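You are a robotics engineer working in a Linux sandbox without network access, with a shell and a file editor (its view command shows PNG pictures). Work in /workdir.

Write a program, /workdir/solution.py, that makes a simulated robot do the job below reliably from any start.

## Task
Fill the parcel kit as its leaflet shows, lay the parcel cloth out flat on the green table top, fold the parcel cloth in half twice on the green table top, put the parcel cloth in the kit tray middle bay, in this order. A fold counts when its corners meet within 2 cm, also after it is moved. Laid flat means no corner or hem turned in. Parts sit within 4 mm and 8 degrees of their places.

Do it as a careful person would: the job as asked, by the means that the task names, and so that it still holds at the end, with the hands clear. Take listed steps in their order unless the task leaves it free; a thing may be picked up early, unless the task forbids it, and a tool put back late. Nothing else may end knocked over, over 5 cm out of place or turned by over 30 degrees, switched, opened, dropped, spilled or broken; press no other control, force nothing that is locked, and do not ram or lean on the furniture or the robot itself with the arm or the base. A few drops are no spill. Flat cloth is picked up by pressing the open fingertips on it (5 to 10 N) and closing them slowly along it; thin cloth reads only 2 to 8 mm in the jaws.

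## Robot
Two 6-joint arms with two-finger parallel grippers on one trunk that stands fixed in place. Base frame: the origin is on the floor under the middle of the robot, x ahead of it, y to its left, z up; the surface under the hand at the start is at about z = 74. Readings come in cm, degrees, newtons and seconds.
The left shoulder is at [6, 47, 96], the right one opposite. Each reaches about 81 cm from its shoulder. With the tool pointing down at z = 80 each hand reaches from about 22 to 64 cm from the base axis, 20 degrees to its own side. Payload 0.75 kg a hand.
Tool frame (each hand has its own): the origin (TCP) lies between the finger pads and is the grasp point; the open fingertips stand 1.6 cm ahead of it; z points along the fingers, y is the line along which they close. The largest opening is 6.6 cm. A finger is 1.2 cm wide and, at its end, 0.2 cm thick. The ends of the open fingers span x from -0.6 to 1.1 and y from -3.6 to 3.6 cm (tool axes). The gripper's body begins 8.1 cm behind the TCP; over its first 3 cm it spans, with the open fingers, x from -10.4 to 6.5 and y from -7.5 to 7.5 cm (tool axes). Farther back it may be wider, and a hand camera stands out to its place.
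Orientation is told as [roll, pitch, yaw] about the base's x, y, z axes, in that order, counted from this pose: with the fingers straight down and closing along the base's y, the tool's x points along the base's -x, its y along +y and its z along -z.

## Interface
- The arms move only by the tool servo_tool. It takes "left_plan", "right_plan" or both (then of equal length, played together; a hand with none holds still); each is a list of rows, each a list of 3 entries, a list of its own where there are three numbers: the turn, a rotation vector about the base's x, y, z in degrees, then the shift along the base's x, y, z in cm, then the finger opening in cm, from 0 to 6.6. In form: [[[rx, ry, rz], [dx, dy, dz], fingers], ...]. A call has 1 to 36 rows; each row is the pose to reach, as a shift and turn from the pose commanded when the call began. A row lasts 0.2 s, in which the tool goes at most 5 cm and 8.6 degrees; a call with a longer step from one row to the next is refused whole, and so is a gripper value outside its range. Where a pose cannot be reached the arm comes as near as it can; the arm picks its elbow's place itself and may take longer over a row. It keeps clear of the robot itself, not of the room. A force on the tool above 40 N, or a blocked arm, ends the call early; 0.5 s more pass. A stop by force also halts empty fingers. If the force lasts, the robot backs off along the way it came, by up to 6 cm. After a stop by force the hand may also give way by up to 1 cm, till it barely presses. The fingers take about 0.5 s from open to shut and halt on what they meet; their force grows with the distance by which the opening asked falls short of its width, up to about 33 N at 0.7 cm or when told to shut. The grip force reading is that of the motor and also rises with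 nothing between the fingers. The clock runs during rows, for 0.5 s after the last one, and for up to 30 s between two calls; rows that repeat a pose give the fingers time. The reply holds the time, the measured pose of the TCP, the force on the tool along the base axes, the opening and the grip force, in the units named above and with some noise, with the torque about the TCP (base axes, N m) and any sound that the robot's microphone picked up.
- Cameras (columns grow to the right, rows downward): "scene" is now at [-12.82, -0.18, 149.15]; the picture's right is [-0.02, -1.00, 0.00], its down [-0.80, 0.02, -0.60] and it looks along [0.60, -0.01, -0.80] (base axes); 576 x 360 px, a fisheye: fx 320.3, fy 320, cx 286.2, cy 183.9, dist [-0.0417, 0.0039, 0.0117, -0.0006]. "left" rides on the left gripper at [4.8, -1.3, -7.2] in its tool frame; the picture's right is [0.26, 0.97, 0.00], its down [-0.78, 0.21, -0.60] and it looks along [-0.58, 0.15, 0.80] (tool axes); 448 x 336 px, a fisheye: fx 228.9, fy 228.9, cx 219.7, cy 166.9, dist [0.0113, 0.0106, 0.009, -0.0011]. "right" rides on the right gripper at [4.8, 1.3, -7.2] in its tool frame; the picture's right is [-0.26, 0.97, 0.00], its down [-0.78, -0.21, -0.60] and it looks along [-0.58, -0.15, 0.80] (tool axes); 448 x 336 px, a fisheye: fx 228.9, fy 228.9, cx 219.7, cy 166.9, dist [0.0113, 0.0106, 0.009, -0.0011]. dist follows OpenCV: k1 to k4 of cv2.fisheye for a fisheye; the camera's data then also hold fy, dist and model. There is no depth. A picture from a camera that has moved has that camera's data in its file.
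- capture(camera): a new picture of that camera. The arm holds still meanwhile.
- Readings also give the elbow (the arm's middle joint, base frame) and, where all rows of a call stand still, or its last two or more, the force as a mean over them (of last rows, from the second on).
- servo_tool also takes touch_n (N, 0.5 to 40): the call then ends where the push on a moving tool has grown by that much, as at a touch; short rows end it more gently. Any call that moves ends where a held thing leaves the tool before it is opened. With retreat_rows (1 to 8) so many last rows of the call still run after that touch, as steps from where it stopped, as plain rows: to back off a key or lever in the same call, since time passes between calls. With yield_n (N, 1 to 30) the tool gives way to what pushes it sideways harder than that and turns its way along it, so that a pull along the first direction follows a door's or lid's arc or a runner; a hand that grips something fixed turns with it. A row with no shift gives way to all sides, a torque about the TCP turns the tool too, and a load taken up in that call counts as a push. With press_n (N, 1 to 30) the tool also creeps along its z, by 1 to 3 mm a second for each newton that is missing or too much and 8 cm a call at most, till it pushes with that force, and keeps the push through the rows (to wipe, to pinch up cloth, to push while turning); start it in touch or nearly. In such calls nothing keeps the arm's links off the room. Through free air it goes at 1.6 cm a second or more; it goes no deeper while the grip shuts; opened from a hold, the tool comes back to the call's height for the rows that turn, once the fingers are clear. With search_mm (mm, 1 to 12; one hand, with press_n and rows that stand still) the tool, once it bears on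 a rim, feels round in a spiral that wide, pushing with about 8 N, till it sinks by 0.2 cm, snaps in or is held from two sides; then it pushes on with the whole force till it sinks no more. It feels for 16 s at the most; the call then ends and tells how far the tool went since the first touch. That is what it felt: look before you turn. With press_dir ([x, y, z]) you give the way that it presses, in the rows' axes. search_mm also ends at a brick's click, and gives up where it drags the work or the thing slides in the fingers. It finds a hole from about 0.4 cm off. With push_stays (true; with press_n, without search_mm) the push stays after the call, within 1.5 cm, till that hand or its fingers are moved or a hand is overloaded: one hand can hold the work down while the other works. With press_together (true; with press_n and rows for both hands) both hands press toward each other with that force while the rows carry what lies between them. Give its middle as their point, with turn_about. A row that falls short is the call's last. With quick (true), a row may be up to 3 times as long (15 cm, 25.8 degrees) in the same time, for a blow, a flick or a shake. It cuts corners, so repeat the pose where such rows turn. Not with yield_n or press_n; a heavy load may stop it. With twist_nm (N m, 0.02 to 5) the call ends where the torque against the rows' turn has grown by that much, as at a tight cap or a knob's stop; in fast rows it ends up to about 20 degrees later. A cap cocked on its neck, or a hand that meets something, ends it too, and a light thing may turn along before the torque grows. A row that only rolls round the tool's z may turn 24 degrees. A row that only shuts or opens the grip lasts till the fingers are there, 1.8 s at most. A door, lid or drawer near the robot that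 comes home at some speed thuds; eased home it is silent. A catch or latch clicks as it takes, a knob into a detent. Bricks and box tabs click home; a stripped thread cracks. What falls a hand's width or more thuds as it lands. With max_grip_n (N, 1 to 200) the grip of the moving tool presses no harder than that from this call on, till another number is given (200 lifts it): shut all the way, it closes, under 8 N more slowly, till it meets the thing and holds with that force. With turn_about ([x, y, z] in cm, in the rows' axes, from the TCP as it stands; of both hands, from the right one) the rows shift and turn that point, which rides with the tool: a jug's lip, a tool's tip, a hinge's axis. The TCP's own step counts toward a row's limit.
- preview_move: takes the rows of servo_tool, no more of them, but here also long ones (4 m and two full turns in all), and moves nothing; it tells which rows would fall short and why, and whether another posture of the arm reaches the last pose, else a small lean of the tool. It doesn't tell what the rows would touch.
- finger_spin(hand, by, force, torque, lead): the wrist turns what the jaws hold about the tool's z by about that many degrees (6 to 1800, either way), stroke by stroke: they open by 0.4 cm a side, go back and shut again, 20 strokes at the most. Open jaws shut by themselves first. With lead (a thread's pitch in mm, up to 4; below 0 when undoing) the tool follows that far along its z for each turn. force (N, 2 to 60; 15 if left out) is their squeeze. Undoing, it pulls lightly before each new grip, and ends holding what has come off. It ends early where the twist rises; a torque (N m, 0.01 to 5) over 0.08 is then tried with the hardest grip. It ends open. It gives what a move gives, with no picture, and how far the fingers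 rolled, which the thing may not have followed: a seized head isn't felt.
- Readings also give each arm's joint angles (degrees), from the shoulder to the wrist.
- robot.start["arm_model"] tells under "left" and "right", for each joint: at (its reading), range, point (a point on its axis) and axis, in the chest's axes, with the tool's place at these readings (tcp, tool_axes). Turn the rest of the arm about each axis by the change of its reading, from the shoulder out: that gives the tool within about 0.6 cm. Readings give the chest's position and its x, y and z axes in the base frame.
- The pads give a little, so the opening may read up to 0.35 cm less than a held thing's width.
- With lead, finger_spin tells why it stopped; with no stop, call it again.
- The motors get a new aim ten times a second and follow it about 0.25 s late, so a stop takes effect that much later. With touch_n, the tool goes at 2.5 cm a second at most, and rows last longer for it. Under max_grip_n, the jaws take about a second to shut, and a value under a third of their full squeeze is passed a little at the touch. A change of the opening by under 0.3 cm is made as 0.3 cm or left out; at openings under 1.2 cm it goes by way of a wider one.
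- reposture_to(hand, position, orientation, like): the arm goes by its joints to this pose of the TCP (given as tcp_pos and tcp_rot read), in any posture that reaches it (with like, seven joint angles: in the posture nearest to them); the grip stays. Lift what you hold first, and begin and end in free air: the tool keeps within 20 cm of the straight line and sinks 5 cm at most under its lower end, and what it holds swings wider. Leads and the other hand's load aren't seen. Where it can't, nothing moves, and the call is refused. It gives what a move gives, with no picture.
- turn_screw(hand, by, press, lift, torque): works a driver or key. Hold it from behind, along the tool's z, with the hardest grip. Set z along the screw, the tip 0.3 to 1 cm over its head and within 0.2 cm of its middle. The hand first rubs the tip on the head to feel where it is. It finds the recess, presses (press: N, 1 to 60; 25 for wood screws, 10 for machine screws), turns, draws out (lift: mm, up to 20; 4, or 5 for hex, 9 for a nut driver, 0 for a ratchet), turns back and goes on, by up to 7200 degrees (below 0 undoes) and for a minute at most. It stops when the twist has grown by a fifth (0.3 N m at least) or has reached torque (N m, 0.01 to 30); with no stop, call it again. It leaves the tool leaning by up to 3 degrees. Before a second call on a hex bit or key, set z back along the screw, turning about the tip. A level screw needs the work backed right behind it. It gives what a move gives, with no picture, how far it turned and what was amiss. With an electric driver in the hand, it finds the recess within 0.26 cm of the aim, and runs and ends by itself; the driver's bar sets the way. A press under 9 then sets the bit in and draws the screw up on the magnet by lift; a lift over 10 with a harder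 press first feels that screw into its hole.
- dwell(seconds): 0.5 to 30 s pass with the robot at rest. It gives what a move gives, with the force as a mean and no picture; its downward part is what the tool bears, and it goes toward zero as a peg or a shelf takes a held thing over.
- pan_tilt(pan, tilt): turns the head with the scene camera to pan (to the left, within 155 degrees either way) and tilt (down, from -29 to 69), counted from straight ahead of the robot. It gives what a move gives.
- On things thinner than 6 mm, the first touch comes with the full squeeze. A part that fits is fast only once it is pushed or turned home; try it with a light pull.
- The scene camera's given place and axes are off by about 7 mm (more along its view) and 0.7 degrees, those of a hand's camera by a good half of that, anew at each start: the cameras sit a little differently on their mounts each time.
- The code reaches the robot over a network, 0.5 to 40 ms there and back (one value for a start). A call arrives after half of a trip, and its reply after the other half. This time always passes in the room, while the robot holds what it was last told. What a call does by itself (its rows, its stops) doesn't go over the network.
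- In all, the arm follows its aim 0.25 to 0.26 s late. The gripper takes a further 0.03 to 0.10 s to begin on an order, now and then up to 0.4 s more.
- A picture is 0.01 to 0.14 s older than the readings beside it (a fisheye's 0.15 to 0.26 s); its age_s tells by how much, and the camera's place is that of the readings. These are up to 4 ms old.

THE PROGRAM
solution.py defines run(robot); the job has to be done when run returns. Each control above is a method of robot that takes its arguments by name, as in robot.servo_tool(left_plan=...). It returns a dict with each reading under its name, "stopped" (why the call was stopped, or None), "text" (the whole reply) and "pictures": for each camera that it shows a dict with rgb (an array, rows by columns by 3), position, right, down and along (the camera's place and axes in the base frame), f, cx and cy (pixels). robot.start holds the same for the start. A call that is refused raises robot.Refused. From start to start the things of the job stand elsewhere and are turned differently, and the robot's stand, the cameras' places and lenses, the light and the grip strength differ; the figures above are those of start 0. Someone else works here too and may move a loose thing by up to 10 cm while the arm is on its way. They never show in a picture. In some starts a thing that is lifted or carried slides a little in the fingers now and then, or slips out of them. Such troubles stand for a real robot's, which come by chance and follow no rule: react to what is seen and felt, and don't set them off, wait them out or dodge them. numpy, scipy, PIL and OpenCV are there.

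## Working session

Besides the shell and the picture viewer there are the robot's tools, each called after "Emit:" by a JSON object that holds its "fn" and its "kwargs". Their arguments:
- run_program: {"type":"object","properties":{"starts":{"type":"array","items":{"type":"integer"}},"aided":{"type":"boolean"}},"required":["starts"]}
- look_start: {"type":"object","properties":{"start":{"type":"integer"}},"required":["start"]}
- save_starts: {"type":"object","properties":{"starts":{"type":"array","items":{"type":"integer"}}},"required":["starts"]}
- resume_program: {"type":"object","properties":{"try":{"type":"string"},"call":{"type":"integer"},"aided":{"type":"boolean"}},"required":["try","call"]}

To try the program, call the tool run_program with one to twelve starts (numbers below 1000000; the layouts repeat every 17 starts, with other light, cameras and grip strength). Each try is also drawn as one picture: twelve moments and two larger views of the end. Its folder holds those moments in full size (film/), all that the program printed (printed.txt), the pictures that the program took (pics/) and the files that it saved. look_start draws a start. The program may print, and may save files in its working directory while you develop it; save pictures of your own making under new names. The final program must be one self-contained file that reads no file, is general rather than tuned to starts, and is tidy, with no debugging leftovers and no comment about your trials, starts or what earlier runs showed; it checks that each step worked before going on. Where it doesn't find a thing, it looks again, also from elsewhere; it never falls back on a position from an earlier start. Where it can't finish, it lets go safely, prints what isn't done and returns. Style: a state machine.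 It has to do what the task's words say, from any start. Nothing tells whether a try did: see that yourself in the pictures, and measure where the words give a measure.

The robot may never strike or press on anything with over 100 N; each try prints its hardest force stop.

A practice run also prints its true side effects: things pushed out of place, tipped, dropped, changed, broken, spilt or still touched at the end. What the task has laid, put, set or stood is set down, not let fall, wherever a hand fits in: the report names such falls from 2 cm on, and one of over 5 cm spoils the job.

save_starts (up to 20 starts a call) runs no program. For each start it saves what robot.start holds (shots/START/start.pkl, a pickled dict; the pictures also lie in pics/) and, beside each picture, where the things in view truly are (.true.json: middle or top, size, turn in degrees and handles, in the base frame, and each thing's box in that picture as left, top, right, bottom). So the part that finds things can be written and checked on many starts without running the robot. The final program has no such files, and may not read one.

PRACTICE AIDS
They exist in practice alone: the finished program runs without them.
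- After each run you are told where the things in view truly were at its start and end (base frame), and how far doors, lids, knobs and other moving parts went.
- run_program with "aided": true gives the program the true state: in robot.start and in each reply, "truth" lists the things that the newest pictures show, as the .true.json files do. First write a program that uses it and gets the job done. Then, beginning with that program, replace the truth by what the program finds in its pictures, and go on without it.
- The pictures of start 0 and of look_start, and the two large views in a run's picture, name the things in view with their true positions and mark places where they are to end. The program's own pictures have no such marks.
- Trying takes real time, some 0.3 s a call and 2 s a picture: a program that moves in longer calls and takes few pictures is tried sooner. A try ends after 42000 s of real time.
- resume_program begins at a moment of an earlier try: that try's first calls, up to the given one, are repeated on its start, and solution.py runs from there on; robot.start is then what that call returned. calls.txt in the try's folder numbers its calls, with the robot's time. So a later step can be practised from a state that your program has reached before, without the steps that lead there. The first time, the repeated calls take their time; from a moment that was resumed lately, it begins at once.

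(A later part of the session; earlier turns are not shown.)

```bash
cd /workdir; cat src/h_cloth.py
```

```text
# ---------------------------------------------------------------- laying out, folding and stowing the cloth

class Cloth:
    """Spreads the cloth by its corners, folds it twice, and lays it in the tray.

    It is folded from far to near, then from right to left, so its four corners end at the near left.
    """

    SIZES = ((SHORT, LONG), (LONG, SHORT / 2), (LONG / 2, SHORT / 2))
    BACKS, SIDES = (X, -Y), (Y, -X)
    DUTIES = ("the cloth is not laid flat", "its first fold is not made", "its second fold is not made",
              "it is not in the middle bay")

    def __init__(self, rig, finder):
        self.rig, self.finder = rig, finder
        self.hands = Hands(rig, finder.cloth)
        self.outline = self.expected = None
        self.lengthwise = self.tail = self.opposite = None
        self.rounds = self.folds = self.misses = self.stage = 0

    @property
    def board(self):
        """Where the leaflet begins, behind the place for the cloth."""
        return apply(self.finder.leaflet.T, [[0, -LEAFLET.WIDTH / 2, 0], [0, 8, 0]])[:, 0].min()

    @property
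    def wall(self):
        """Where the tray begins, to the right of the place for the cloth."""
        return apply(self.finder.tray.T, TRAY.pieces()[0])[:, 1].max()

    # ------------------------------------------------------------ looking

    def picture(self, arm=None):
        view = self.rig.picture(arm)
        for thing in (self.finder.leaflet, self.finder.tray):
            for piece in thing.shape.pieces():
                view.hide(apply(thing.T, piece), 2)
        dbg.view(self, view)  # DBG
        return view

    def seen(self, *views):
        return Outline(views, self.finder.front)

    def look(self):
        """Looks at the cloth from both sides, and again wherever its border was hidden."""
        rig, finder = self.rig, self.finder
        points, self.expected = self.expected, None
        for arm in rig.arms:
            arm.grip = OPEN
        if points is None:
            rig.park(*rig.arms)
            finder.overview()
            points = self.seen(self.picture()).rim[::10]
        middle, views = points.mean(0), []
        wanted = {arm: points[np.sign(arm.shoulder[1]) * (points - middle)[:, 1] > -3] for arm in rig.arms}
        for distance in (36, 30, 38):
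            goals = {arm: rig.viewpoint(arm, on_table((own.min(0) + own.max(0)) / 2), distance,
                                        pitches=(-15, -30, -45, 0), points=on_table(own)) for arm, own in wanted.items()}
            goals = {arm: T for arm, T in goals.items() if T is not None}
            crowded = len(goals) == 2 and apart(*(arm.balls(T, OPEN) for arm, T in goals.items())) < 4
            for group in [{arm: T} for arm, T in goals.items()] if crowded else [goals]:
                rig.go_all(({rig.other(arm): rig.other(arm).park for arm in group} if crowded else {}) | group)
                views += [self.picture(arm) for arm in group]
            scene = self.picture()
            self.outline = self.seen(scene, *views)
            hidden = self.outline.rim[~self.outline.sure]
            if len(hidden) < 12:
                break
            hidden = hidden[norm(hidden - hidden[len(hidden) // 2]) < 15]
            wanted = {min(rig.arms, key=lambda arm: norm(arm.shoulder[:2] - hidden.mean(0))): hidden}
        finder.cloth.shape, finder.cloth.T = Heap(self.outline.chart, self.outline.mask), np.eye(4)
        dbg.outline(self, [scene] + views)  # DBG

    def approach(self, grabs, poses):
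        """Brings the hands over their pinches, makes sure that the cloth still lies as it did, and gives what they see."""
        self.hands.hover({arm: shifted(T, -grabs[arm].draw) for arm, T in poses.items()},
                         {arm: grab.opening for arm, grab in grabs.items()})
        now = self.seen(*map(self.picture, grabs))
        inner = cv2.erode(np.uint8(self.outline.mask), np.ones((7, 7))) > 0
        gone = (inner & (now.seen > 0) & (now.values < 0.2)).sum() * Outline.STEP ** 2
        log('gone', gone)  # DBG
        if gone > 15:
            raise Retry("the cloth has been moved")
        return now

    def left_behind(self, arm, ear):
        """Whether a layer still lies at an ear that this hand has lifted."""
        view = self.picture(arm)
        points = ear.start + mesh(np.linspace(-0.5, 2, 8), np.linspace(-0.5, 2, 8)) @ (ear.along, ear.across)
        share = (sample(view.covered(), view.pixel(points)) * view.sees(points)).mean()
        log('behind', share, view.sees(points).mean()); dbg.shots(self, 'peek'); share = dbg.behind(ear.tip, self.folds, share)  # DBG
        return share > 0.3

    def inspect(self):
        """Tells the step that the cloth is ready for."""
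        self.look()
        margins = ((1.2, 2.4), (2.2, 3.5), (2.8, 3.5))[self.folds]
        fault = self.outline.fault(self.SIZES[self.folds], *margins, self.folds == 0)
        if fault and self.folds and dbg.V.get('go on'): log('FAULT', fault); fault = None  # DBG
        if fault:
            print(f"the cloth is not {'folded well' if self.folds else 'flat'} yet: {fault}")
            self.folds = self.misses = 0
        self.stage = 0 if fault else self.folds + 1
        return "spread" if fault else "fold" if self.folds < 2 else "stow"

    # ------------------------------------------------------------ spreading

    def pairs(self):
        """Pairs of corners, the most promising first."""
        found = []
        for a, b in itertools.combinations(self.outline.corners()[:7], 2):
            line = b.point - a.point
            value = (0.12 + a.score) * (0.12 + b.score)
            if max(abs(wrap(a.inward - heading(line))), abs(wrap(b.inward - heading(-line)))) < 25:
                value *= 0.35
            elif self.outline.hem(a.point, b.point) > 0.85 and norm(line) > 22:
                value *= 5 if norm(line) > 36 else 2.5
            if self.lengthwise is not None and abs(wrap(heading(line) - self.lengthwise, 180)) < 20:
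                value *= 3
            if self.opposite is not None:
                held = sum(norm(self.opposite - c.point).min() < 8 for c in (a, b))
                value *= 0.05 if held != 1 else 4 if norm(line) > 35 else 1
            if self.tail is not None:
                value *= 1.25 ** sum((c.point - self.outline.middle) @ self.tail > 4 for c in (a, b))
            if 17 < norm(line) < LONG + 2.5:
                found.append((value, a, b))
        return sorted(found, key=lambda entry: -entry[0])

    @staticmethod
    def corner_grab(corner):
        return Grab(corner.point + 2.3 * turn(2, corner.inward)[:, 0], corner.inward + 90, dbg.V.get('corner opening', 4.2),
                    slack=30 if corner.score > 0.2 else 45)

    def lift_plan(self, corners):
        """The grabs that bring two corners up side by side, and to which side the cloth will trail from them."""
        left, right = self.rig.arms
        grabs = {arm: self.corner_grab(corner) for arm, corner in corners.items()}
        line, middle = grabs[left].point - grabs[right].point, (grabs[left].point + grabs[right].point) / 2
        body = sum(c.score * turn(2, c.inward)[:, 0] for c in corners.values()) + 0.02 * (self.outline.middle - middle)
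        sense, swivel = np.sign(np.cross(body, line)[2]), wrap(90 - heading(line))
        shares = np.array([0, 0.33, 0.66, 1])
        centres = middle + shares[:, None] * (on_table((36, 6)) - middle) + (7 + 25 * shares[:, None]) * Z
        for arm, side in ((left, 1), (right, -1)):
            spin = np.clip(wrap(90 - 90 * sense - 45 * side * sense - corners[arm].inward - swivel), -50, 50)
            grabs[arm].stops = [*(centres + side * 0.46 * turn(2, shares * swivel) @ line),
                                on_table((35 - 12 * sense, 9 + 18 * side), 1)]
            grabs[arm].spins = np.r_[shares, 1] * (swivel + spin)
        return grabs, sense

    def choose(self):
        """The best pair of corners that the hands can take: grabs, plan and side; None if there is none."""
        left, right = self.rig.arms
        pairs, ease, options = self.pairs(), {}, []
        for value, a, b in pairs:
            for corners in ({left: a, right: b}, {left: b, right: a}):
                for key in corners.items():
                    if key not in ease:
                        ease[key] = self.hands.ease(key[0], self.corner_grab(key[1]))
                if unit(corners[left].point - corners[right].point)[1] > -0.45 and value > 0.18 * pairs[0][0]:
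                    options.append((sum(ease[key] for key in corners.items()) / 4 - np.log(value), corners))
        for cost, corners in sorted(options, key=lambda entry: entry[0])[:4]:
            if np.isfinite(cost):
                grabs, sense = self.lift_plan(corners)
                effort, plan = self.hands.plan(grabs)
                log('pair', cost, effort, sense, [(a.name, c.point[:2], c.inward, c.score) for a, c in corners.items()])  # DBG
                if plan:
                    return grabs, plan, sense
        return None

    def hang(self, tips):
        """How far the cloth hangs down from the hand on whose side it is shorter."""
        view, lengths = self.picture(), []
        for tip, other in (tips, tips[::-1]):
            drops = np.arange(45, 15, -0.5)
            points = tip + np.arange(0, 5)[:, None, None] * unit(other - tip) - drops[:, None] * Z
            covered = (sample(view.covered(), view.pixel(points)) * view.sees(points)).mean(0) > 0.3
            lengths.append(drops[covered.argmax()] if covered.any() else SHORT - 2.3)
        log('hang', lengths)  # DBG
        return np.clip(min(lengths), 22, LONG - 1)

    def spread(self):
        """Lifts two corners, stretches the cloth between them and lays it down trailing."""
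        hands = self.hands
        self.rounds += 1
        choice = self.choose()
        if not choice or self.rounds % 6 == 0:
            return "fetch"
        grabs, plan, sense = choice
        self.approach(grabs, plan[0])
        hands.take(grabs, plan[0], dict.fromkeys(grabs, 0.12))
        self.finder.cloth.T = None
        hands.carry(plan[1:-1], 2.5)
        self.lay_out(hands.stretch(plan[-2]), sense)
        return "inspect"

    def lay_out(self, span, sense):
        """Lays down the cloth that hangs between the hands, trailing from them along x with this sense."""
        rig, hands, front = self.rig, self.hands, self.finder.front
        sides = dict(zip(rig.arms, (Y, -Y)))
        long_side = 32.5 < span < 40
        length = SHORT - 3 if span < 40 else 23.0
        if span <= 32.5:
            hands.carry(hands.onward({arm: [on_table((35, 4), 44) + span / 2 * side] for arm, side in sides.items()}), 2.5)
            length = self.hang([apply(arm.tcp, PAD) for arm in rig.arms])
        depth = min(length + 3, SHORT)
        near = np.clip(self.board - SHORT - 4.4, front + 1.3, max(22, front + 1.3)) + (SHORT - depth) / 2
        drag = 3.0 if sense > 0 else np.clip(near - 18.8, 1, 3)
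        for back, aside in itertools.product((0, 1.5, 3.5), (0, -2.5, 3)):
            middle = on_table((near + depth / 2, max(9.3 if span > 32.5 else 6, self.wall + 8 + span / 2) + aside))
            end = middle - sense * (depth / 2 - 3 - back) * X
            way = trailing(end, sense * X, length, drag, length + 3 - depth)
            draws = {arm: 1.5 * (sense * X - side) for arm, side in sides.items()}
            landings = {arm: Grab(end + span / 2 * side - draws[arm], upright_yaw(arm.tcp) + 90, 4.6, draws[arm], 30)
                        for arm, side in sides.items()}
            plan = hands.onward({arm: way + span / 2 * side for arm, side in sides.items()}, landings)
            if plan:
                break
        log('lay', span, sense, near, length, back, aside, plan and list(plan[-1].values()))  # DBG
        hands.lay(landings, plan)
        self.tail, self.opposite = sense * X, end + np.outer((0.5, -0.5), span * Y) if span >= 40 else None
        self.lengthwise = 90 if long_side else 0 if length > 35 and span > 22 else None
        self.expect(middle, X * depth, Y * max(span + 6, 34))

    def expect(self, middle, one, other):
        """Notes a rectangle as the place where the cloth should now be."""
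        shares = mesh(*[np.linspace(-0.54, 0.54, 7)] * 2)
        points = (middle + shares[np.abs(shares).max(1) > 0.5] @ (one, other))[:, :2]
        self.expected = np.maximum(points, (self.finder.front + 0.8, -np.inf))

    def fetch(self):
        """Brings the cloth within reach of both hands, or shakes it up, by taking it with one."""
        rig, hands, options = self.rig, self.hands, []
        middle, shake = self.outline.middle, self.rounds % 6 == 0
        for corner, arm in itertools.product(self.outline.corners()[:7], rig.arms):
            grab = self.corner_grab(corner)
            lead = unit(on_table((36, 3)) - middle)
            end = on_table((36, 3), 1) + 9 * lead
            grab.stops = [grab.point + 6 * Z, *([on_table((33, 3 - 8 * arm.sign), 44)] * shake), end + 6 * Z, end]
            grab.spins = np.zeros(len(grab.stops))
            options.append((hands.ease(arm, grab) / 3 - 3 * unit(corner.point - middle) @ lead - corner.score, arm, grab))
        for _, arm, grab in sorted(options, key=lambda entry: entry[0])[:6]:
            plan = hands.plan({arm: grab})[1]
            if plan:
                log('fetch', arm.name, grab.point, grab.stops[-1])  # DBG
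                self.approach({arm: grab}, plan[0])
                hands.take({arm: grab}, plan[0], {arm: 0.12})
                self.finder.cloth.T = self.lengthwise = self.tail = self.opposite = None
                hands.carry(plan[1:], 2.5)
                hands.release([arm])
                return "inspect"
        raise Retry("no hand reaches the cloth")

    def put_down(self):
        """After a mishap: lowers what the hands still hold onto the middle of the table, and frees them."""
        rig, hands = self.rig, self.hands
        arms, self.expected = hands.holding, None
        for arm in rig.arms:
            if arm not in arms:
                rig.fingers({arm: max(arm.width, 3.0)})
                rig.rise(arm)
        if len(arms) == 1:
            rig.park(rig.other(arms[0]))
        tips = np.array([apply(arm.tcp, PAD) for arm in arms])
        if arms and (tips[:, 2].max() > TABLE + 4 or tips[:, 1].max() < self.wall):
            middle, height = tips.mean(0), tips[:, 2].max() - TABLE
            offsets = (tips - middle) * (1, 1, 0)
            offsets *= 15 / max(15, norm(offsets[0]))
            lifts = [on_table(middle, 36), on_table((38, 2), 36)] * int(middle[1] < self.wall + 5)
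            for x, y in ((29, 6), (33, 9), (27, 0), (36, 3)):
                way = np.array((lifts or [on_table((42, y), min(height, 36))])
                               + [on_table((x + 7, y), min(height, 36) / 2 + 1), on_table((x, y), 1)])
                plan = hands.onward({arm: way + offset for arm, offset in zip(arms, offsets)})
                if plan:
                    hands.carry(plan)
                    break
            self.lengthwise = self.tail = self.opposite = None
        if arms:
            hands.release(arms)

    # ------------------------------------------------------------ folding

    def ears(self, tips, along, angles):
        """Each hand's ear at the two corners of an end, from which the cloth lies along; the left hand's come first."""
        across = unit(tips[0] - tips[1])
        along = np.cross(across, Z) * np.sign(np.cross(across, Z) @ along)
        if self.folds and dbg.V.get('single') and angles[1] is None: return {self.rig.left: Ear(tips[0], along, -across, 0, (1.1, dbg.V['single']))}  # DBG
        return {arm: Ear(tip, along, inward, angle, [(0.8, 1.1)[self.folds]] * 2)
                for arm, tip, inward, angle in zip(self.rig.arms, tips, (-across, across), angles)}

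    def fold_grabs(self, tips, angles, tail):
        """The grabs that lift the corners at tips, draw the other end to tail, and carry the corners over to it."""
        back, length = self.BACKS[self.folds], self.SIZES[self.folds][0]
        opening = min(OPEN, dbg.V.get('openings', (4.4, 5.5))[self.folds] + 0.5 * self.misses)
        ears, targets, grabs = self.ears(tips, -back, angles), self.ears(tail, back, angles), {}
        for arm, ear in ears.items():
            grab, end = ear.pinch(opening), targets[arm].at(opening)
            hem = (end - targets[arm].tip) @ back
            free = length / 2 - hem
            way = np.array([(free + 0.3, free + 0.16 * (length - hem)), (free + 0.3, free + 0.7), (5.5, 6.5)])
            grab.stops = np.vstack([grab.shut + 3 * ear.along + 6 * Z, end + way @ (back, Z)])
            grab.spins = wrap(heading(-targets[arm].way) - grab.closing) * np.array([0.25, 0.5, 0.5, 0.5])
            grab.landing, grabs[arm] = targets[arm].brush(opening, 2 + 2 * self.folds), grab
        return grabs

    def fold_ways(self):
        """Ways to fold, each with what speaks against it: the corners to lift, their ears' angles, the tail's place."""
        quad, back, side = self.outline.quad(), self.BACKS[self.folds], self.SIDES[self.folds]
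        sides, (length, width) = np.roll(quad, -1, 0) - quad, self.SIZES[self.folds]
        for k in range(4):
            tip = self.outline.tip(quad[k], unit(sides[k]), -unit(sides[k - 1]), 5, 1.8)
            quad[k] = quad[k] if tip is None else tip
        order = np.argsort(-quad @ back)
        tips, start = np.array(sorted(quad[order[:2]], key=lambda tip: -tip @ side)), quad[order[2:]].mean(0)
        if abs(norm(tips[0] - tips[1]) - width) > 4 or abs(unit(tips[0] - tips[1]) @ back) > 0.4:
            return
        if self.folds:
            places = [(start[0], y) for y in (6, 3, 9, 0) if y - length / 2 > self.wall + 2]
        else:
            places = [(max(x, start[0] + 1), start[1]) for x in (29.5, 27.5, 31.5)]
        ends = np.outer((0.5, -0.5), min(width, norm(tips[0] - tips[1])) * side)
        if self.folds and dbg.V.get('single'): yield 0, tips, (0, None), np.array(sorted(quad[order[2:]], key=lambda tip: -tip @ side)); return  # DBG
        angles = dbg.V.get('angles', ((45, 25, 0), (0, 20)))[self.folds]
        for choice in itertools.product(enumerate(angles), enumerate(angles), enumerate(places)):
            ranks, (left, right, place) = zip(*choice)
            yield np.dot(ranks, (2.5, 2.5, 1.2)), tips, (left, right), on_table(place) + ends

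    def corner_near(self, views, guess, along, across, reach):
        """The corner with edges in these directions that the views show within reach of a guess; else nan."""
        try:
            now = Outline(views, self.finder.front, guess)
        except Retry:
            return guess * np.nan
        rim = on_table(now.rim[now.sure & (norm(now.rim - guess[:2]) < reach)])
        point = rim[(rim @ (along + across)).argmin()] if len(rim) else guess
        tip = now.tip(point, along, across, 4.5, 1.2)
        log('corner', guess[:2], point[:2], tip)  # DBG
        return tip if tip is not None and norm(tip - point) < 1.5 else guess * np.nan

    def tail_corners(self, guesses, reach):
        """The tail's corners, near these guesses, while the hands hold up the other end; and how many are seen."""
        arms, back, across = self.hands.holding, self.BACKS[self.folds], unit(guesses[0] - guesses[1])
        away = np.mean([apply(arm.tcp, PAD) for arm in arms], 0) - guesses.mean(0)
        hem = guesses + away - (away @ across) * across
        sheet = np.vstack([hem - 1.5 * back, hem + 2.5 * back, hem + 2.5 * Z])
        views = [self.picture(arm) for arm in (*arms, None)]
        for view in views:
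            view.hide(np.vstack([sheet, on_table(sheet)]), 2)
        moves = np.array([self.corner_near(views, guess, back, inward, reach)
                          for guess, inward in zip(guesses, (-across, across))]) - guesses
        dbg.status('tail'); [dbg.snap('tail%d' % k, v, [guesses + np.nan_to_num(moves)]) for k, v in enumerate(views)]  # DBG
        known = np.isfinite(moves).all(1, keepdims=True)
        return guesses + np.where(known, moves, np.nansum(moves, 0)), known.sum()

    def fold(self):
        """Lifts one end by its corners, draws the other within reach of both hands, and lays the corners on its corners."""
        rig, hands, back, best = self.rig, self.hands, self.BACKS[self.folds], (np.inf,)
        for drawback, *way in sorted(self.fold_ways(), key=lambda way: way[0]):
            if best[0] > drawback + 5:
                cost, plan = hands.plan(self.fold_grabs(*way))
                log('fold way', way[0][:, :2].round(1).tolist(), way[1], way[2].mean(0)[:2], cost)  # DBG
                best = min(best, (cost + drawback, plan, *way), key=lambda entry: entry[0])
        if len(best) == 1:
            print("the hands do not reach an end of the cloth")
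            self.folds = 0
            return "spread"
        _, plan, tips, angles, tail = best
        log('fold plan', angles, tail.mean(0)[:2], [list(p.values()) for p in (plan[0], plan[-1])])  # DBG
        planned = self.fold_grabs(tips, angles, tail)
        now = self.approach(planned, plan[0])
        for k, ear in enumerate(self.ears(tips, -back, angles).values()):
            tip = now.tip(ear.tip, ear.along, ear.across, 4, 1.2)
            log('hover tip', tips[k][:2], tip)  # DBG
            tips[k] = tips[k] if tip is None else tip
        dbg.status('before fold')  # DBG
        ears, grabs = self.ears(tips, -back, angles), self.fold_grabs(tips, angles, tail)
        poses = {arm: shifted(T, grabs[arm].shut - planned[arm].shut) for arm, T in plan[0].items()}
        hands.take(grabs, poses, {rig.left: (0.12, 0.3)[self.folds], rig.right: 0.12}, 10 + self.folds)
        pads = {arm: contact(T) for arm, T in poses.items()}
        wider = {arm: (grabs[arm].opening - planned[arm].opening) * ear.way for arm, ear in ears.items()}
        stops = [{arm: shifted(T, wider[arm]) @ pose(PAD - pads[arm]) for arm, T in stop.items()} for stop in plan[1:-1]]
        hands.carry(stops[:1])
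        if self.folds and self.left_behind(rig.left, ears[rig.left]):
            return self.put_back(grabs, {arm: shifted(T, wider[arm]) for arm, T in poses.items()})
        self.finder.cloth.T = None
        hands.carry(stops[1:3], 1.6)
        tips = self.near_tail(tail, stops[3])
        brushes = {arm: ear.brush(grabs[arm].opening - 0.2, 2 + 2 * self.folds)
                   for arm, ear in self.ears(tips, back, angles).items()}
        plan = hands.onward(dict.fromkeys(brushes, ()), brushes)
        log('close', tips[:, :2].round(2).tolist(), plan and list(plan[-1].values()))  # DBG
        if not plan:
            raise Retry("the hands do not reach the corners of the tail")
        hands.flip(brushes, plan[0], pads)
        self.smooth(tips, angles)
        self.folds, self.misses = self.folds + 1, 0
        return "inspect"

    def near_tail(self, tail, stop):
        """Carries the held end on to this stop just short of the tail, and gives the tail's corners."""
        tips, seen = self.tail_corners(tail, 6)
        self.hands.carry([{arm: shifted(T, (tips - tail).mean(0)) for arm, T in stop.items()}], 1.5, free=True)
        tips, again = self.tail_corners(tips, 2.5 if seen else 6)
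        if not seen + again or abs(norm(tips[0] - tips[1]) - self.SIZES[self.folds][1]) > 2.5:
            raise Retry("the corners of the tail are not seen")
        return tips

    def smooth(self, tips, angles):
        """Wipes the corners and the hem that have been laid over onto these tips."""
        back, length = self.BACKS[self.folds], self.SIZES[self.folds][0]
        if angles[1] is None: self.hands.wipe([self.ears(tips, back, angles)[self.rig.left].wipe()]); angles = (30, 30); self.hands.wipe([e.wipe(7.3) for e in self.ears(tips, back, angles).values()])  # DBG
        ears = self.ears(tips, back, angles).values()
        self.hands.wipe([ear.wipe() for ear in ears])
        if not self.folds:
            self.hands.wipe([Ear(ear.tip, ear.along, ear.across, 0, (0.8, 12)).wipe() for ear in ears])
        self.expect(tips.mean(0) + length / 4 * back, length / 2 * back, tips[0] - tips[1])

    def put_back(self, grabs, poses):
        """Undoes pinches that have left a layer behind."""
        print("a layer of the cloth was left behind")
        self.hands.lay(grabs, [poses])
        self.expected, self.misses = self.outline.rim[::10], self.misses + 1
        return "inspect"

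    # ------------------------------------------------------------ stowing

    def stow(self):
        """Takes the packet with one finger on its four corners, which keeps them together, and trails it into the bay."""
        rig, hands, finder, arm = self.rig, self.hands, self.finder, self.rig.right
        quad = self.outline.quad()
        finder.follow(finder.tray, rig.picture())
        k = (quad @ sum(self.BACKS)).argmin()
        corner, middle = quad[k], quad.mean(0)
        across, along = unit(np.array(sorted((quad[k - 1] - corner, quad[k - 3] - corner), key=norm)))
        angles = dbg.V.get('stow', (40, 15, 70))
        options = []
        for number, sense in itertools.product(range(len(angles)), (1, -1)):
            ear = Ear(corner, along, across, angles[(self.misses + number) % len(angles)], (1.6, 1.6))
            grab = ear.pinch(OPEN, -1)
            swivel = wrap(heading(sense * finder.tray.T[:, 0]) - heading(along))
            R, away = turn(2, swivel), unit(middle - grab.shut)
            hang = ((quad - ear.at(OPEN)) @ away).max()
            place = apply(finder.tray.T, (TRAY.FLOOR + 0.2) * Z) + R @ (grab.point - middle)
            grab.landing = Grab(place, grab.closing + swivel, OPEN, R @ grab.draw)
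            way = trailing(grab.landing.shut, R @ away, hang, 4)
            high = [on_table(point, hang + 14) for point in (middle, (middle + way[0]) / 2, way[0])]
            grab.stops = np.array([grab.shut + 6 * away + 8 * Z, grab.shut + 7 * away + (hang + 5) * Z, *high, *way])
            grab.spins = swivel * np.r_[0, 0, 0.2, 0.6, np.ones(len(way) + 1)]
            cost, plan = hands.plan({arm: grab})
            log('stow way', number, sense, cost)  # DBG
            options.append((cost + 6 * number + abs(swivel) / 180, plan, {arm: grab}, ear))
        _, plan, grabs, ear = min(options, key=lambda entry: entry[0])
        if not plan:
            raise Retry("the right hand cannot take the packet to the tray")
        log('stow', corner, grabs[arm].point, grabs[arm].closing, [plan[0][arm], plan[-1][arm]])  # DBG
        self.approach(grabs, plan[0])
        hands.take(grabs, plan[0], {arm: 0.4}, 12)
        hands.carry(plan[1:2])
        if self.left_behind(arm, ear):
            return self.put_back(grabs, plan[0])
        finder.cloth.T = None
        hands.carry(plan[2:7])
        dbg.shots(self, 'hanging')  # DBG
        hands.lay({arm: grabs[arm].landing}, plan[7:])
        return "check"

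    def check(self):
        """Looks whether the packet lies in the middle bay, inside its walls."""
        rig, tray = self.rig, self.finder.tray
        floor = apply(tray.T, mesh(np.linspace(-7, 7, 15), np.linspace(-5, 5, 11), [TRAY.FLOOR + 1]))
        walls = apply(tray.T, TRAY.lines[np.abs(TRAY.lines[:, 1]) < 10, :3])
        goal = rig.viewpoint(rig.right, pos(tray.T), 28, pitches=(-30, -15, -45, 0), points=walls)
        if goal is not None:
            rig.go(rig.right, goal)
        view = rig.picture(rig.right)
        filled, covered = ((sample(view.share("cloth", "white", "tinted"), view.pixel(points)) > 0.5)[view.sees(points)]
                           for points in (floor, walls))
        log('check', filled.sum(), len(filled), covered.sum(), len(covered)); dbg.view(self, view, 'check'); dbg.status('stowed')  # DBG
        if filled.sum() < 0.4 * len(filled) + 1:
            raise Retry("the packet is not in the middle bay")
        self.stage = len(self.DUTIES)
        return "finish"
```

```bash
cd /workdir; cat src/e_outline.py; cat dev/e7.py
```

```text
# ---------------------------------------------------------------- seeing the cloth

LONG, SHORT = 41.5, 29.1


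class Corner:
    """A tip of the cloth's outline, the heading into the cloth there, and how like a free corner it is."""

    def __init__(self, point, inward, score):
        self.point, self.inward, self.score = on_table(point), inward, score


class Outline:
    """What some views show of the cloth on the table, or of its part about a spot."""

    STEP = 0.2

    def __init__(self, views, front, spot=None):
        low, high = ((0, -48), (front + 58, 40)) if spot is None else (spot[:2] - 10, spot[:2] + 10)
        chart = self.chart = Chart((max(low[0], front + 0.3), low[1]), high, self.STEP)
        total, weights = 0, 1e-6
        for view in views:
            values, seen = chart.draw(view, view.covered(), TABLE + 0.15)
            weight = seen * (view.lens[0] / norm(on_table(chart.xy) - view.eye)) ** 2 * (4 - 3 * values)
            total, weights = total + weight * values, weights + weight
        self.values, self.seen = np.float32(total / weights), np.uint8(weights > 1e-3)
        self.mask = largest(cv2.morphologyEx(np.uint8(self.values > 0.5), cv2.MORPH_OPEN, np.ones((3, 3))), 3)
        self.area = self.mask.sum() * self.STEP ** 2
        if self.area < (25 if spot is None else 5):
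            raise Retry("the cloth is not in view")
        cells = cv2.findContours(np.uint8(self.mask), cv2.RETR_EXTERNAL, cv2.CHAIN_APPROX_NONE)[0][0][:, 0, ::-1]
        rim = chart.place(np.vstack([cells, cells[:1]]))
        arcs = np.r_[0, np.cumsum(norm(np.diff(rim, axis=0)))]
        rim = np.stack([np.interp(np.arange(0, arcs[-1], self.STEP), arcs, column) for column in rim.T], -1)
        self.rim = sum(np.roll(rim, k, 0) for k in (-1, 0, 1)) / 3
        self.sure = self.at(cv2.erode(self.seen, np.ones((5, 5)), borderValue=0), self.rim) > 0
        self.middle = on_table(chart.xy[self.mask].mean(0))

    def at(self, image, points):
        return sample(image, self.chart.cell(points)[..., ::-1])

    def corners(self):
        """The tips of the outline, the likeliest corners first."""
        rim, count = self.rim, len(self.rim)
        sides, bows, straights, gaps = [], [], [], []
        for sense in (1, -1):
            arcs = rim[(np.arange(count)[:, None] + sense * np.arange(4, 50)) % count]
            side = unit(arcs[:, 12:17].mean(1) - arcs[:, :3].mean(1))
            across = side[:, ::-1] * (1, -1)
            offsets = np.abs(((arcs - arcs[:, :3].mean(1)[:, None]) * across[:, None]).sum(-1))
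            sides.append(side)
            bows.append(offsets[:, :18].max(1))
            straights.append(np.cumprod(offsets < 0.3 + 0.015 * np.arange(46), 1).mean(1))
            gaps.append(((rim - arcs[:, :3].mean(1)) * across).sum(-1))
        angles = np.degrees(np.arccos(np.clip((sides[0] * sides[1]).sum(-1), -1, 1)))
        inward = unit(sides[0] + sides[1])
        scores = (np.exp(-0.5 * ((angles - 88) / 16) ** 2) / (1 + (np.hypot(*bows) / 0.45) ** 2)
                  / (1 + (np.hypot(*gaps) / 0.35) ** 2) * (0.3 + 0.7 * np.sqrt(straights[0] * straights[1])))
        scores = np.maximum(scores * (0.12 + 0.88 * self.sure), 0.04 * (1 - angles / 160))
        scores *= self.at(np.uint8(self.mask), rim + 1.5 * inward) > 0
        corners = []
        while scores.max() > 0.005:
            k = scores.argmax()
            corners.append(Corner(rim[k] - 0.15 * inward[k], heading(inward[k]), scores[k]))
            scores[norm(rim - rim[k]) < 3] = 0
        return corners

    def border(self, a, b, shares, reach):
        """How far the border lies to the right of the line from a to b, at these shares of it; nan where unseen."""
        steps = np.linspace(-reach, reach, 81)
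        points = (a + shares[:, None] * (b - a))[:, None] + steps[:, None] * np.cross(unit(b - a), Z)
        values = self.at(self.values, points)
        inside = np.minimum.accumulate(np.maximum.accumulate(values[:, ::-1], 1)[:, ::-1], 1)
        known = (self.at(self.seen, points) > 0).all(1) & (inside[:, 0] > 0.9) & (inside[:, -1] < 0.1)
        return np.where(known, reach * (2 * inside.mean(1) - 1), np.nan)

    def tip(self, corner, one, other, span, reach):
        """Where the two edges meet that leave about this corner in these directions; None if they are not seen."""
        shares = np.linspace(0.1, 1, 28)
        for reach in (reach, 0.7):
            moves = []
            for along, inward in ((one, other), (other, one)):
                ends = (corner, corner + span * along)
                line = (*ends, shares) if np.cross(along, inward)[2] > 0 else (*ends[::-1], 1 - shares)
                moves.append(straight(shares, self.border(*line, reach))[0] * inward)
            corner = corner - sum(moves)
            if np.isnan(corner).any():
                return None
        return corner

    def hem(self, a, b):
        """The share of the straight way from a to b that runs along the rim."""
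        return (norm(np.linspace(a, b, 25)[:, None, :2] - self.rim).min(1) < 1.2).mean()

    def quad(self):
        """The corners, anticlockwise, at which the outline's four straight sides meet."""
        corners = on_table(cv2.boxPoints(cv2.minAreaRect(np.float32(self.rim))))
        corners = corners[np.argsort(heading(corners - corners.mean(0)))]
        shares = np.linspace(0.12, 0.88, 30)
        for reach in (2.0, 0.8):
            lines = []
            for a, b in zip(corners, np.roll(corners, -1, 0)):
                ends = straight(shares, self.border(a, b, shares, reach))
                a, b = np.array([a, b]) + np.nan_to_num(ends)[:, None] * np.cross(unit(b - a), Z)
                lines.append(np.cross([*a[:2], 1], [*b[:2], 1]))
            meets = np.cross(np.roll(lines, 1, 0), lines)
            corners = on_table(meets[:, :2] / meets[:, 2:])
        return corners

    def fault(self, size, over, under, flat):
        """What keeps the outline from being a rectangle of this size, within these margins; None if nothing."""
        quad = self.quad()
        sides = norm(np.roll(quad, -1, 0) - quad)
        misses = sides - np.tile(sorted(size, reverse=bool(sides[0] > sides[1])), 2)
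        polygon = np.float32(quad[:, :2])
        depths = np.array([cv2.pointPolygonTest(polygon, point, True) for point in self.rim[self.sure].tolist()])
        clear = norm(self.rim[self.sure][:, None] - polygon).min(1) > 4
        sharp = [corner.point for corner in self.corners() if corner.score > 0.06]
        tips = [min((norm(point - corner) for point in sharp), default=np.inf) for corner in quad]
        log('shape', sides, 'area', self.area / np.prod(size), cv2.contourArea(polygon) / np.prod(size), 'depths', depths.min(), depths[clear].max(), 'tips', tips, 'sure', self.sure.mean())  # DBG
        if misses.max() > over or misses.min() < -under:
            return f"it measures {sides[::2].mean():.1f} by {sides[1::2].mean():.1f} cm"
        if max(-depths.min(), depths[clear].max()) > (1.6 if flat else 2.5):
            return "a side is not straight"
        if flat and max(tips) > 1.8:
            return "a corner is turned in"
        if flat and cv2.contourArea(polygon) < 0.945 * np.prod(size):
            return "it is wrinkled"
        return None


def straight(shares, values):
    """The values at shares 0 and 1 of a straight line through the known values, outliers left aside."""
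    known = np.isfinite(values)
    if known.sum() < 4:
        return np.full(2, np.nan)
    factors, values = np.stack([1 - shares, shares], -1)[known], values[known]
    ends = np.full(2, np.median(values))
    for scale in (0.6, 0.3, 0.2, 0.2):
        weights = 1 / (1 + ((values - factors @ ends) / scale) ** 2)
        ends = np.linalg.solve(factors.T * weights @ factors + 0.02 * np.array([[1, -1], [-1, 1]]), factors.T @ (weights * values))
    return ends

# dev driver: whole job, with variants, error capture and a real-time cap
import os, time, traceback
def bias(job):
    A, B = [], []
    for t in job.finder.parts:
        c = [np.array(u['centre']) for u in dbg.STATE.get('truth') or [] if u['name'] == t.shape.name]
        if t.T is not None and c:
            c = min(c, key=lambda p: norm(p - t.middle))
            if norm(c - t.middle) < 2.5: A.append(c[:2]); B.append(t.middle[:2])
    if len(A) > 3:
        A, B = np.array(A), np.array(B); a, b = A - A.mean(0), B - B.mean(0)
        ang = np.degrees(np.arctan2((a[:, 0] * b[:, 1] - a[:, 1] * b[:, 0]).sum(), (a * b).sum()))
        R = turn(2, ang); dbg.BIAS[0] = pose(np.r_[B.mean(0), 0] - R @ np.r_[A.mean(0), 0], R); log('BIAS', len(A), ang, B.mean(0) - A.mean(0))
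def run(robot):
    if (again := dbg.resumed(robot, globals())): job, state = again
    else: job, state = Job(robot), 'wake'
    s = int(os.getcwd().split('start')[-1]); t0 = time.time()
    dbg.V.update({'shots': 1, 'keep': 1, 'go on': 1, 'true behind': 1})
    k = s - 51
    dbg.V.update(stow=((40, 15, 70), (15, 40, 70), (70, 40, 15))[k % 3], **{'plain stow': k % 4 == 1, 'corner opening': (4.2, 4.7)[k % 2]})
    dbg.V.update(angles=(((45, 25, 0), (45, 25, 0), (25, 45, 0), (0, 25, 45))[k % 4], ((0, 20), (20, 0))[k // 6]))
    dbg.V.update(openings=((4.4, 5.5), (4.0, 5.0), (4.8, 5.8))[k % 3], skim=(0.38, 0.38, 0.28, 0.5)[k // 3], heel=(0.026, 0.0, 0.045, 0.026)[(k + k // 4) % 4])
    if k in (2, 5, 8, 11): dbg.V.update(single=(6, 5, 7, 6)[k // 3]); Cloth.BACKS = (X, Y)
    log('VARIANT', dbg.V)
    def wrap_state(name, f):
        def g(job):
            if time.time() - t0 > 60 * 125 and name not in ('finish', 'stow', 'check'):
                log('TIME UP'); dbg.status('end'); return 'done'
            try:
                n = f(job); log('did', name, 'min', (time.time() - t0) / 60)
                if name == 'survey': bias(job)
                return n
            except Retry: raise
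            except Exception as e:
                log('EXCEPTION', traceback.format_exc()); raise Retry('EXCEPTION ' + repr(e)[:80])
        return g
    Job.STATES = {k: wrap_state(k, f) for k, f in Job.STATES.items()}
    Job.PATIENCE = {'kit': 20, 'cloth': 16}
    job.run(state)
    if job.kit.slot and job.calibrated and time.time() - t0 < 60 * 90:
        log('KIT SKIPPED'); print('kit skipped')
        for slot in job.kit.slots: slot.thing = slot.thing or True
        job.run('inspect')
    log('REAL MIN', (time.time() - t0) / 60, 'cpu', time.process_time())
```

```bash
cd /workdir; cat dev/s3.out; cat src/d_rig.py
```

```text
# ---------------------------------------------------------------- the robot in its room

class Thing:
    """Something on the table or in a hand; T is None while its place is not known."""

    def __init__(self, shape, T=None):
        self.shape, self.T, self.placed = shape, T, False
        self.handled = 0

    def distance(self, points):
        return self.shape.distance(apply(inv(self.T), points))

    @property
    def middle(self):
        return apply(self.T, self.shape.length / 2 * Z) if isinstance(self.shape, Part) else pos(self.T)

    @property
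    def top(self):
        return TABLE + (27 if self.shape is LEAFLET else 10)

    @property
    def standing(self):
        return self.T[2, 2] > 0.9


class Rig:
    """Moves the arms clear of what is known to stand about, and takes pictures."""

    def __init__(self, robot):
        self.robot = robot
        self.arms = self.left, self.right = [Arm(name, robot.start) for name in ("left", "right")]
        self.things = []
        self.calibration = self.reference = None

    def other(self, arm):
        return self.left if arm is self.right else self.right

    def call(self, name, **arguments):
        try:
            reply = getattr(self.robot, name)(**arguments)
        except self.robot.Refused as refusal:
            raise Retry(f"{name} was refused: {refusal}")
        dbg.STATE['n'] += 1; dbg.STATE['t'] = reply.get('time', dbg.STATE['t']); dbg.STATE['truth'] = reply.get('truth') or dbg.STATE.get('truth')  # DBG
        if name == 'servo_tool' and reply['text'].split('time:')[0].strip(): log('TEXT', reply.get('stopped'), reply['text'].split('time:')[0][:300])  # DBG
        if "left_tcp_pos" in reply:
            for arm in self.arms:
                arm.read(reply)
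                if reply.get("stopped"):
                    arm.resync()
        return reply

    # ------------------------------------------------------------ moving

    def follow(self, paths, free=True, openings=None, cloth=None, **options):
        """Plays joint paths together, the fingers going evenly to any openings; free: nothing is to be touched.

        With cloth ("held" or "pressed") the move goes on after a finger has lost touch with it.
        """
        count = max(len(path) for path in paths.values()) + 1
        grips = {arm: np.full(count, arm.grip) for arm in paths}
        for arm, opening in (openings or {}).items():
            arm.grip = opening
            grips[arm] = np.interp(np.arange(count), (-1, count - 2), (arm.width, opening)).clip(0, OPEN)
        paths = {arm: np.vstack([path] + [path[-1]] * (count - len(path))) for arm, path in paths.items()}
        plans = {arm: arm.commands(path) for arm, path in paths.items()}
        starts, done = {arm: arm.joints for arm in paths}, 0
        while done < count:
            rows = {arm: self.rows(arm, poses[done:done + 36], grips[arm][done:]) for arm, poses in plans.items()}
            length = min(len(r) for r in rows.values())
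            reply = self.call("servo_tool", **{arm.name + "_plan": r[:length] for arm, r in rows.items()}, **options)
            slip = cloth and re.search(r"row (\d+).*left the tool", reply["stopped"] or "")
            if slip:
                for arm in paths if cloth == "pressed" else ():
                    arm.command = arm.fk(arm.q)
                done += max(1, min(int(slip[1]), length - 1))
                continue
            if reply["stopped"]:
                return reply["stopped"]
            for arm, r in rows.items():
                spin, shift, _ = r[length - 1]
                arm.command = pose(pos(arm.command) + shift, rot(spin) @ arm.command[:3, :3])
            done += length
            if any(norm(pos(arm.command) - pos(arm.fk(arm.q))) > 5 for arm in paths):
                for arm in paths:
                    arm.resync()
                return "the arm fell short"
        for arm, path in paths.items():
            if free:
                arm.learn(path[-1] - (path[-4] if count > 3 else starts[arm]))
        return None

    @staticmethod
    def rows(arm, poses, grips):
        """Servo rows to as many of these poses as one call can take."""
        rows, last = [], np.zeros(6)
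        for T, grip in zip(poses, grips):
            row = np.r_[rotvec(T[:3, :3] @ arm.command[:3, :3].T), pos(T) - pos(arm.command)]
            excess = max(norm(row[:3] - last[:3]) / 8.4, norm(row[3:] - last[3:]) / 4.9)
            if excess > 1 and rows:
                break
            last = row / max(excess, 1)
            rows.append([last[:3].tolist(), last[3:].tolist(), float(grip)])
        return rows

    def must(self, paths, **options):
        stopped = self.follow(paths, **options)
        if stopped:
            raise Retry(f"a move was stopped: {stopped}")

    def slide(self, arm, *poses, step=3.0, **options):
        """Moves the tool straight through these poses."""
        self.must({arm: self.way(arm, poses, step)}, **options)

    @staticmethod
    def way(arm, poses, step):
        path = np.vstack([arm.line(A, B, step) for A, B in zip([arm.tcp, *poses], poses)])
        if np.abs(np.diff(np.vstack([arm.joints, path]), axis=0)).max() > 40:
            raise Retry(f"the {arm.name} arm cannot go that way")
        return path

    def glide(self, stops, step=2.0, **options):
        """Moves the tools in step with each other, each straight through its list of poses."""
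        stops = {arm: [arm.tcp, *poses] for arm, poses in stops.items()}
        legs = {arm: [(A, pos(B) - pos(A), rotvec(B[:3, :3] @ A[:3, :3].T)) for A, B in zip(poses, poses[1:])]
                for arm, poses in stops.items()}
        rows = np.max([[max(norm(shift) / step, norm(spin) / 6, 1e-3) for _, shift, spin in own]
                       for own in legs.values()], 0)
        ends = np.r_[0, np.cumsum(rows)]
        moments = np.interp(eased(ends[-1]) * ends[-1], ends, np.arange(len(ends)))
        paths = {}
        for arm, own in legs.items():
            index = np.minimum(moments.astype(int), len(own) - 1)
            poses = [pose(pos(own[k][0]) + s * own[k][1], rot(s * own[k][2]) @ own[k][0][:3, :3])
                     for k, s in zip(index, moments - index)]
            paths[arm] = arm.ik(np.array(poses))[0]
            if np.abs(np.diff(np.vstack([arm.joints, paths[arm]]), axis=0)).max() > 40:
                raise Retry(f"the {arm.name} arm cannot go that way")
        self.must(paths, **options)

    def settle(self, arm, T, point=(0, 0, 0), within=0.06):
        """Corrects the last bit, until this point of the tool is over its place at T."""
        for _ in range(4):
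            miss = apply(arm.tcp, point) - apply(T, point)
            log('settle', miss) if VERBOSE else 0  # DBG
            if norm(miss * (1, 1, 0.3)) < within:
                return
            self.must({arm: arm.ik(T)[0][None]})

    def fingers(self, openings, force=200, step=OPEN):
        """Opens or shuts the fingers by so many cm a row; tells whether nothing stopped them."""
        for attempt in range(3):
            count = int(np.ceil(max(abs(opening - arm.width) for arm, opening in openings.items()) / step))
            plans = {}
            for arm, opening in openings.items():
                arm.grip = float(np.clip(opening, 0, OPEN))
                widths = np.r_[np.linspace(min(arm.width, OPEN), arm.grip, count + 1)[1:], arm.grip].clip(0)
                plans[arm.name + "_plan"] = [[[0, 0, 0], [0, 0, 0], width] for width in widths.tolist()]
            if not self.call("servo_tool", max_grip_n=force, **plans)["stopped"]:
                return attempt == 0
        raise Retry("the fingers keep being stopped")

    # ------------------------------------------------------------ keeping clear

    def clearance(self, arm, poses, opening=None, ignore=(), alone=False, loaded=False):
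        """For each tool pose, the arm's least distance from the things, the stand and the other arm."""
        centres, radii = arm.balls(poses, max(arm.width, arm.grip) if opening is None else opening)
        allowance = 2.0 * (radii == 0)
        if loaded and arm.load:
            skin = arm.load.shape.skin
            centres = np.concatenate([centres, apply(poses @ arm.held, skin)], -2)
            radii, allowance = (np.r_[values, np.zeros(len(skin))] for values in (radii, allowance))
        above = (centres[..., 2] - radii - TABLE + allowance).min(-1)
        gaps = box_distance(centres - np.mean(STAND, 0), (STAND[1] - STAND[0]) / 2)
        carried = [a.load for a in self.arms]
        for thing in self.things:
            if thing.T is not None and thing not in ignore and thing not in carried:
                near = centres[..., 2] - radii < thing.top + 4
                gaps[near] = np.minimum(gaps[near], thing.distance(centres[near]))
        least = np.minimum((gaps - radii).min(-1), above)
        other = self.other(arm)
        if not alone and norm(pos(other.tcp) - pos(other.park)) > 8:
            least = np.minimum(least, apart((centres, radii), other.balls(other.tcp, other.width)))
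        return least

    def effort(self, arm, poses, starts, opening, ignore):
        """What it costs to bring the tool from starts to poses; infinite where it cannot."""
        (q, margin), (q_start, margin_start) = arm.ik(poses), arm.ik(starts)
        margin = np.minimum(margin, margin_start)
        able = (margin > 1) & (np.abs(q - q_start).max(-1) < 60)
        gaps = np.full(len(poses), np.inf)
        for share in (0,) if starts is poses else (0, 0.25, 1):
            if able.any():
                ways = shifted(poses[able], share * (pos(starts) - pos(poses))[able])
                gaps[able] = np.minimum(gaps[able], self.clearance(arm, ways, opening, ignore, alone=True))
                able &= gaps > 0.05
        return np.where(able, 1.2 * np.maximum(0, 1.8 - gaps) ** 2 + np.maximum(0, 1 - margin / 10)
                        + np.abs(q[:, 5] - arm.joints[5]) / 250, np.inf)

    def route(self, arm, goal, ignore=()):
        """A joint path to the goal that keeps clear of everything."""
        here, end = arm.tcp, arm.ik(goal)[0]
        ends = self.clearance(arm, np.array([here, goal]), ignore=ignore, loaded=True)

        def raised(T, height):
            inward = np.arange(0, 13, 2)[:, None] * unit((arm.shoulder - pos(T)) * (1, 1, 0))
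            poses = shifted(T, (max(0, height - T[2, 3]) * Z + inward) * (height > T[2, 3]))
            return poses[(arm.ik(poses)[1] > -1).argmax()]

        def ways():
            yield arm.sweep(arm.joints, end)
            middles = [None] + [arm.ik(pose(arm.shoulder + turn(2, yaw) @ (out, 0, up), tool(yaw)))[0]
                                for out, up in ((28, 8), (22, 14)) for yaw in
                                heading(pos(np.array([here, goal])) - arm.shoulder)]
            for middle, height in itertools.product(middles, (89, 94, 99, 104, 110)):
                A, B = raised(here, height), raised(goal, height)
                stops, margins = arm.ik(np.array([A, B]))
                if margins.min() > -2:
                    stops = stops if middle is None else [stops[0], middle, stops[1]]
                    yield np.vstack([arm.line(here, A)] * int(A[2, 3] > here[2, 3])
                                    + [arm.sweep(a, b) for a, b in zip(stops, stops[1:])]
                                    + [arm.line(B, goal)] * int(B[2, 3] > goal[2, 3]))

        best = (-np.inf, None)
        for path in ways():
            fine = np.vstack([path, (path + np.vstack([arm.joints, path[:-1]])) / 2])
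            poses = arm.fk(fine)
            wanted = np.minimum(3.0, np.min([gap + 0.12 * norm(pos(poses) - pos(T))
                                             for gap, T in zip(ends, (here, goal))], 0))
            spare = (self.clearance(arm, poses, ignore=ignore, loaded=True) - wanted).min()
            if spare > -0.3:
                return path
            best = max(best, (spare, path), key=lambda entry: entry[0])
        log('route: tight', best[0], ends, here, goal)  # DBG
        if best[0] < -1.5:
            raise Retry(f"no free way for the {arm.name} arm")
        return best[1]

    def go(self, arm, goal, ignore=()):
        self.must({arm: self.route(arm, goal, ignore)})

    def go_all(self, goals):
        """Moves the arms to their goals, together where their ways keep apart."""
        if len(goals) == 2:
            try:
                paths = {arm: self.route(arm, goal) for arm, goal in goals.items()}
            except Retry:
                paths = None
            if paths:
                rows = np.arange(max(map(len, paths.values())))
                balls = [arm.balls(arm.fk(path[np.minimum(rows, len(path) - 1)]), OPEN) for arm, path in paths.items()]
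                if apart(*balls).min() > 3:
                    return self.must(paths)
        for arm in sorted(goals, key=lambda a: -self.clearance(a, goals[a][None])[0]):
            self.go(arm, goals[arm])

    def rise(self, arm):
        """Lifts the tool out from among the things."""
        T = arm.tcp
        if T[2, 3] < 88:
            way = unit(Z - T[:3, 2]) * (90 - T[2, 3])
            self.follow({arm: self.way(arm, [shifted(T, way)], 2.0)})

    def park(self, *arms):
        self.go_all({arm: arm.park for arm in arms if norm(pos(arm.tcp) - pos(arm.park)) > 3})

    # ------------------------------------------------------------ looking

    def picture(self, arm=None):
        """A view from this arm's camera, or from the head."""
        name = arm.name if arm else "scene"
        picture = self.call("capture", camera=name)["pictures"][name]
        if arm:
            view = View(picture, arm.tcp @ arm.mount, self.reference)
            view.arm, view.q = arm, arm.q
            view.hide_fingers(arm.tcp, arm.width)
            if arm.width > OPEN - 0.2:
                arm.sight = copy.copy(view)
                view.hidden = view.hidden.copy()
        else:
            self.calibration = self.calibration or Calibration(self.arms, camera_pose(picture))
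            view = View(picture, self.calibration.scene, self.reference)
            self.reference = view.reference
        for seen in self.arms:
            if seen is not arm:
                centres, radii = seen.balls(seen.tcp, seen.width)
                view.hide_balls(centres, np.maximum(radii, 0.5))
        return view

    def viewpoint(self, arm, target, distance, yaws=range(-165, 181, 15), pitches=(15, 0, 30, -15, -30, -45),
                  rolls=(0,), points=None):
        """A tool pose from which the camera has the target, and most of the points, in the free part of its picture."""
        angles = mesh(yaws, pitches, rolls)
        R = tool(*angles.T)
        poses = pose(target - R @ (distance * unit(np.array([-0.25, 0, 1])) + pos(arm.mount)), R)
        q, margin = arm.ik(poses)
        cost = (np.abs(q - arm.joints).max(1) / 90 + np.abs(angles[:, 1] - pitches[0]) / 30
                + 100 * (margin < 3) + 100 * (self.clearance(arm, poses, loaded=True) < 3))
        for k in np.flatnonzero(cost < 100) if points is not None else ():
            arm.sight.frame = poses[k] @ arm.mount
            cost[k] += 20 * (1 - arm.sight.sees(points).mean())
        return poses[cost.argmin()] if cost.min() < 100 else None


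def apart(one, two):
    """The least gap between two sets of balls."""
    (a, ra), (b, rb) = one, two
    square = (a * a).sum(-1)[..., None] + (b * b).sum(-1)[..., None, :] - 2 * a @ np.swapaxes(b, -1, -2)
    return (np.sqrt(np.maximum(square, 0)) - ra[:, None] - rb).min((-1, -2))
```

```bash
cd /workdir; cat dev/rounds.py; python3 dev/rounds.py 014 2>&1 | cut -c1-170 | head -70
```

```text
# table of spread rounds: rounds.py run starts
import sys,re,numpy as np
def nums(s): return [float(x) for x in re.findall(r'-?\d+\.?\d*',s)]
for s in eval(sys.argv[2]):
    C=None;row='';print('==',s)
    try: lines=open(f'/workdir/runs/{sys.argv[1]}_start{s}/log.txt').read().split('\n')
    except: continue
    for l in lines:
        if '] ' not in l: continue
        n=l[1:].split()[0]; b=l.split('] ',1)[1]
        if b.startswith('TRUE look'):
            C=np.array(nums(b)[:12]).reshape(4,3); d=lambda i,j: np.linalg.norm(C[i]-C[j])
            print(row,'-> [%s] open %.2f  03 %.0f 12 %.0f 01 %.0f 32 %.0f z %s'%(n,nums(b)[12],d(0,3),d(1,2),d(0,1),d(3,2),' '.join('%.1f'%(z-74.1) for z in C[:,2])),'minx %.1f'%C[:,0].min()); row=''
        elif b.startswith('pair'):
            v=nums(b); pair=''
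            for k in (3,7):
                p=np.array(v[k:k+2]); dd=np.linalg.norm(C[:,:2]-p,axis=1); pair+=' c%d@%.1f/%02.0f'%(dd.argmin(),dd.min(),100*v[k+3])
        elif b.startswith('gone'): row+=pair if 'pair' in dir() else ''; pair=''
        elif b.startswith('lifted'): row+=' w'+'/'.join('%.2f'%w for w in nums(b)[2::2])
        elif b.startswith('lay '): v=nums(b); row+=' span %.1f s%+d len %.0f'%(v[0],v[1],v[3])
        elif b.startswith('fetch'): row+=' FETCH'
        elif b.startswith('fold plan'): row+=' FOLD'
        elif b.startswith('RETRY') and C is not None: row+=' !'+b[6:50]
Traceback (most recent call last):
  File "/workdir/dev/rounds.py", line 4, in <module>
    for s in eval(sys.argv[2]):
                  ~~~~~~~~^^^
IndexError: list index out of range
```

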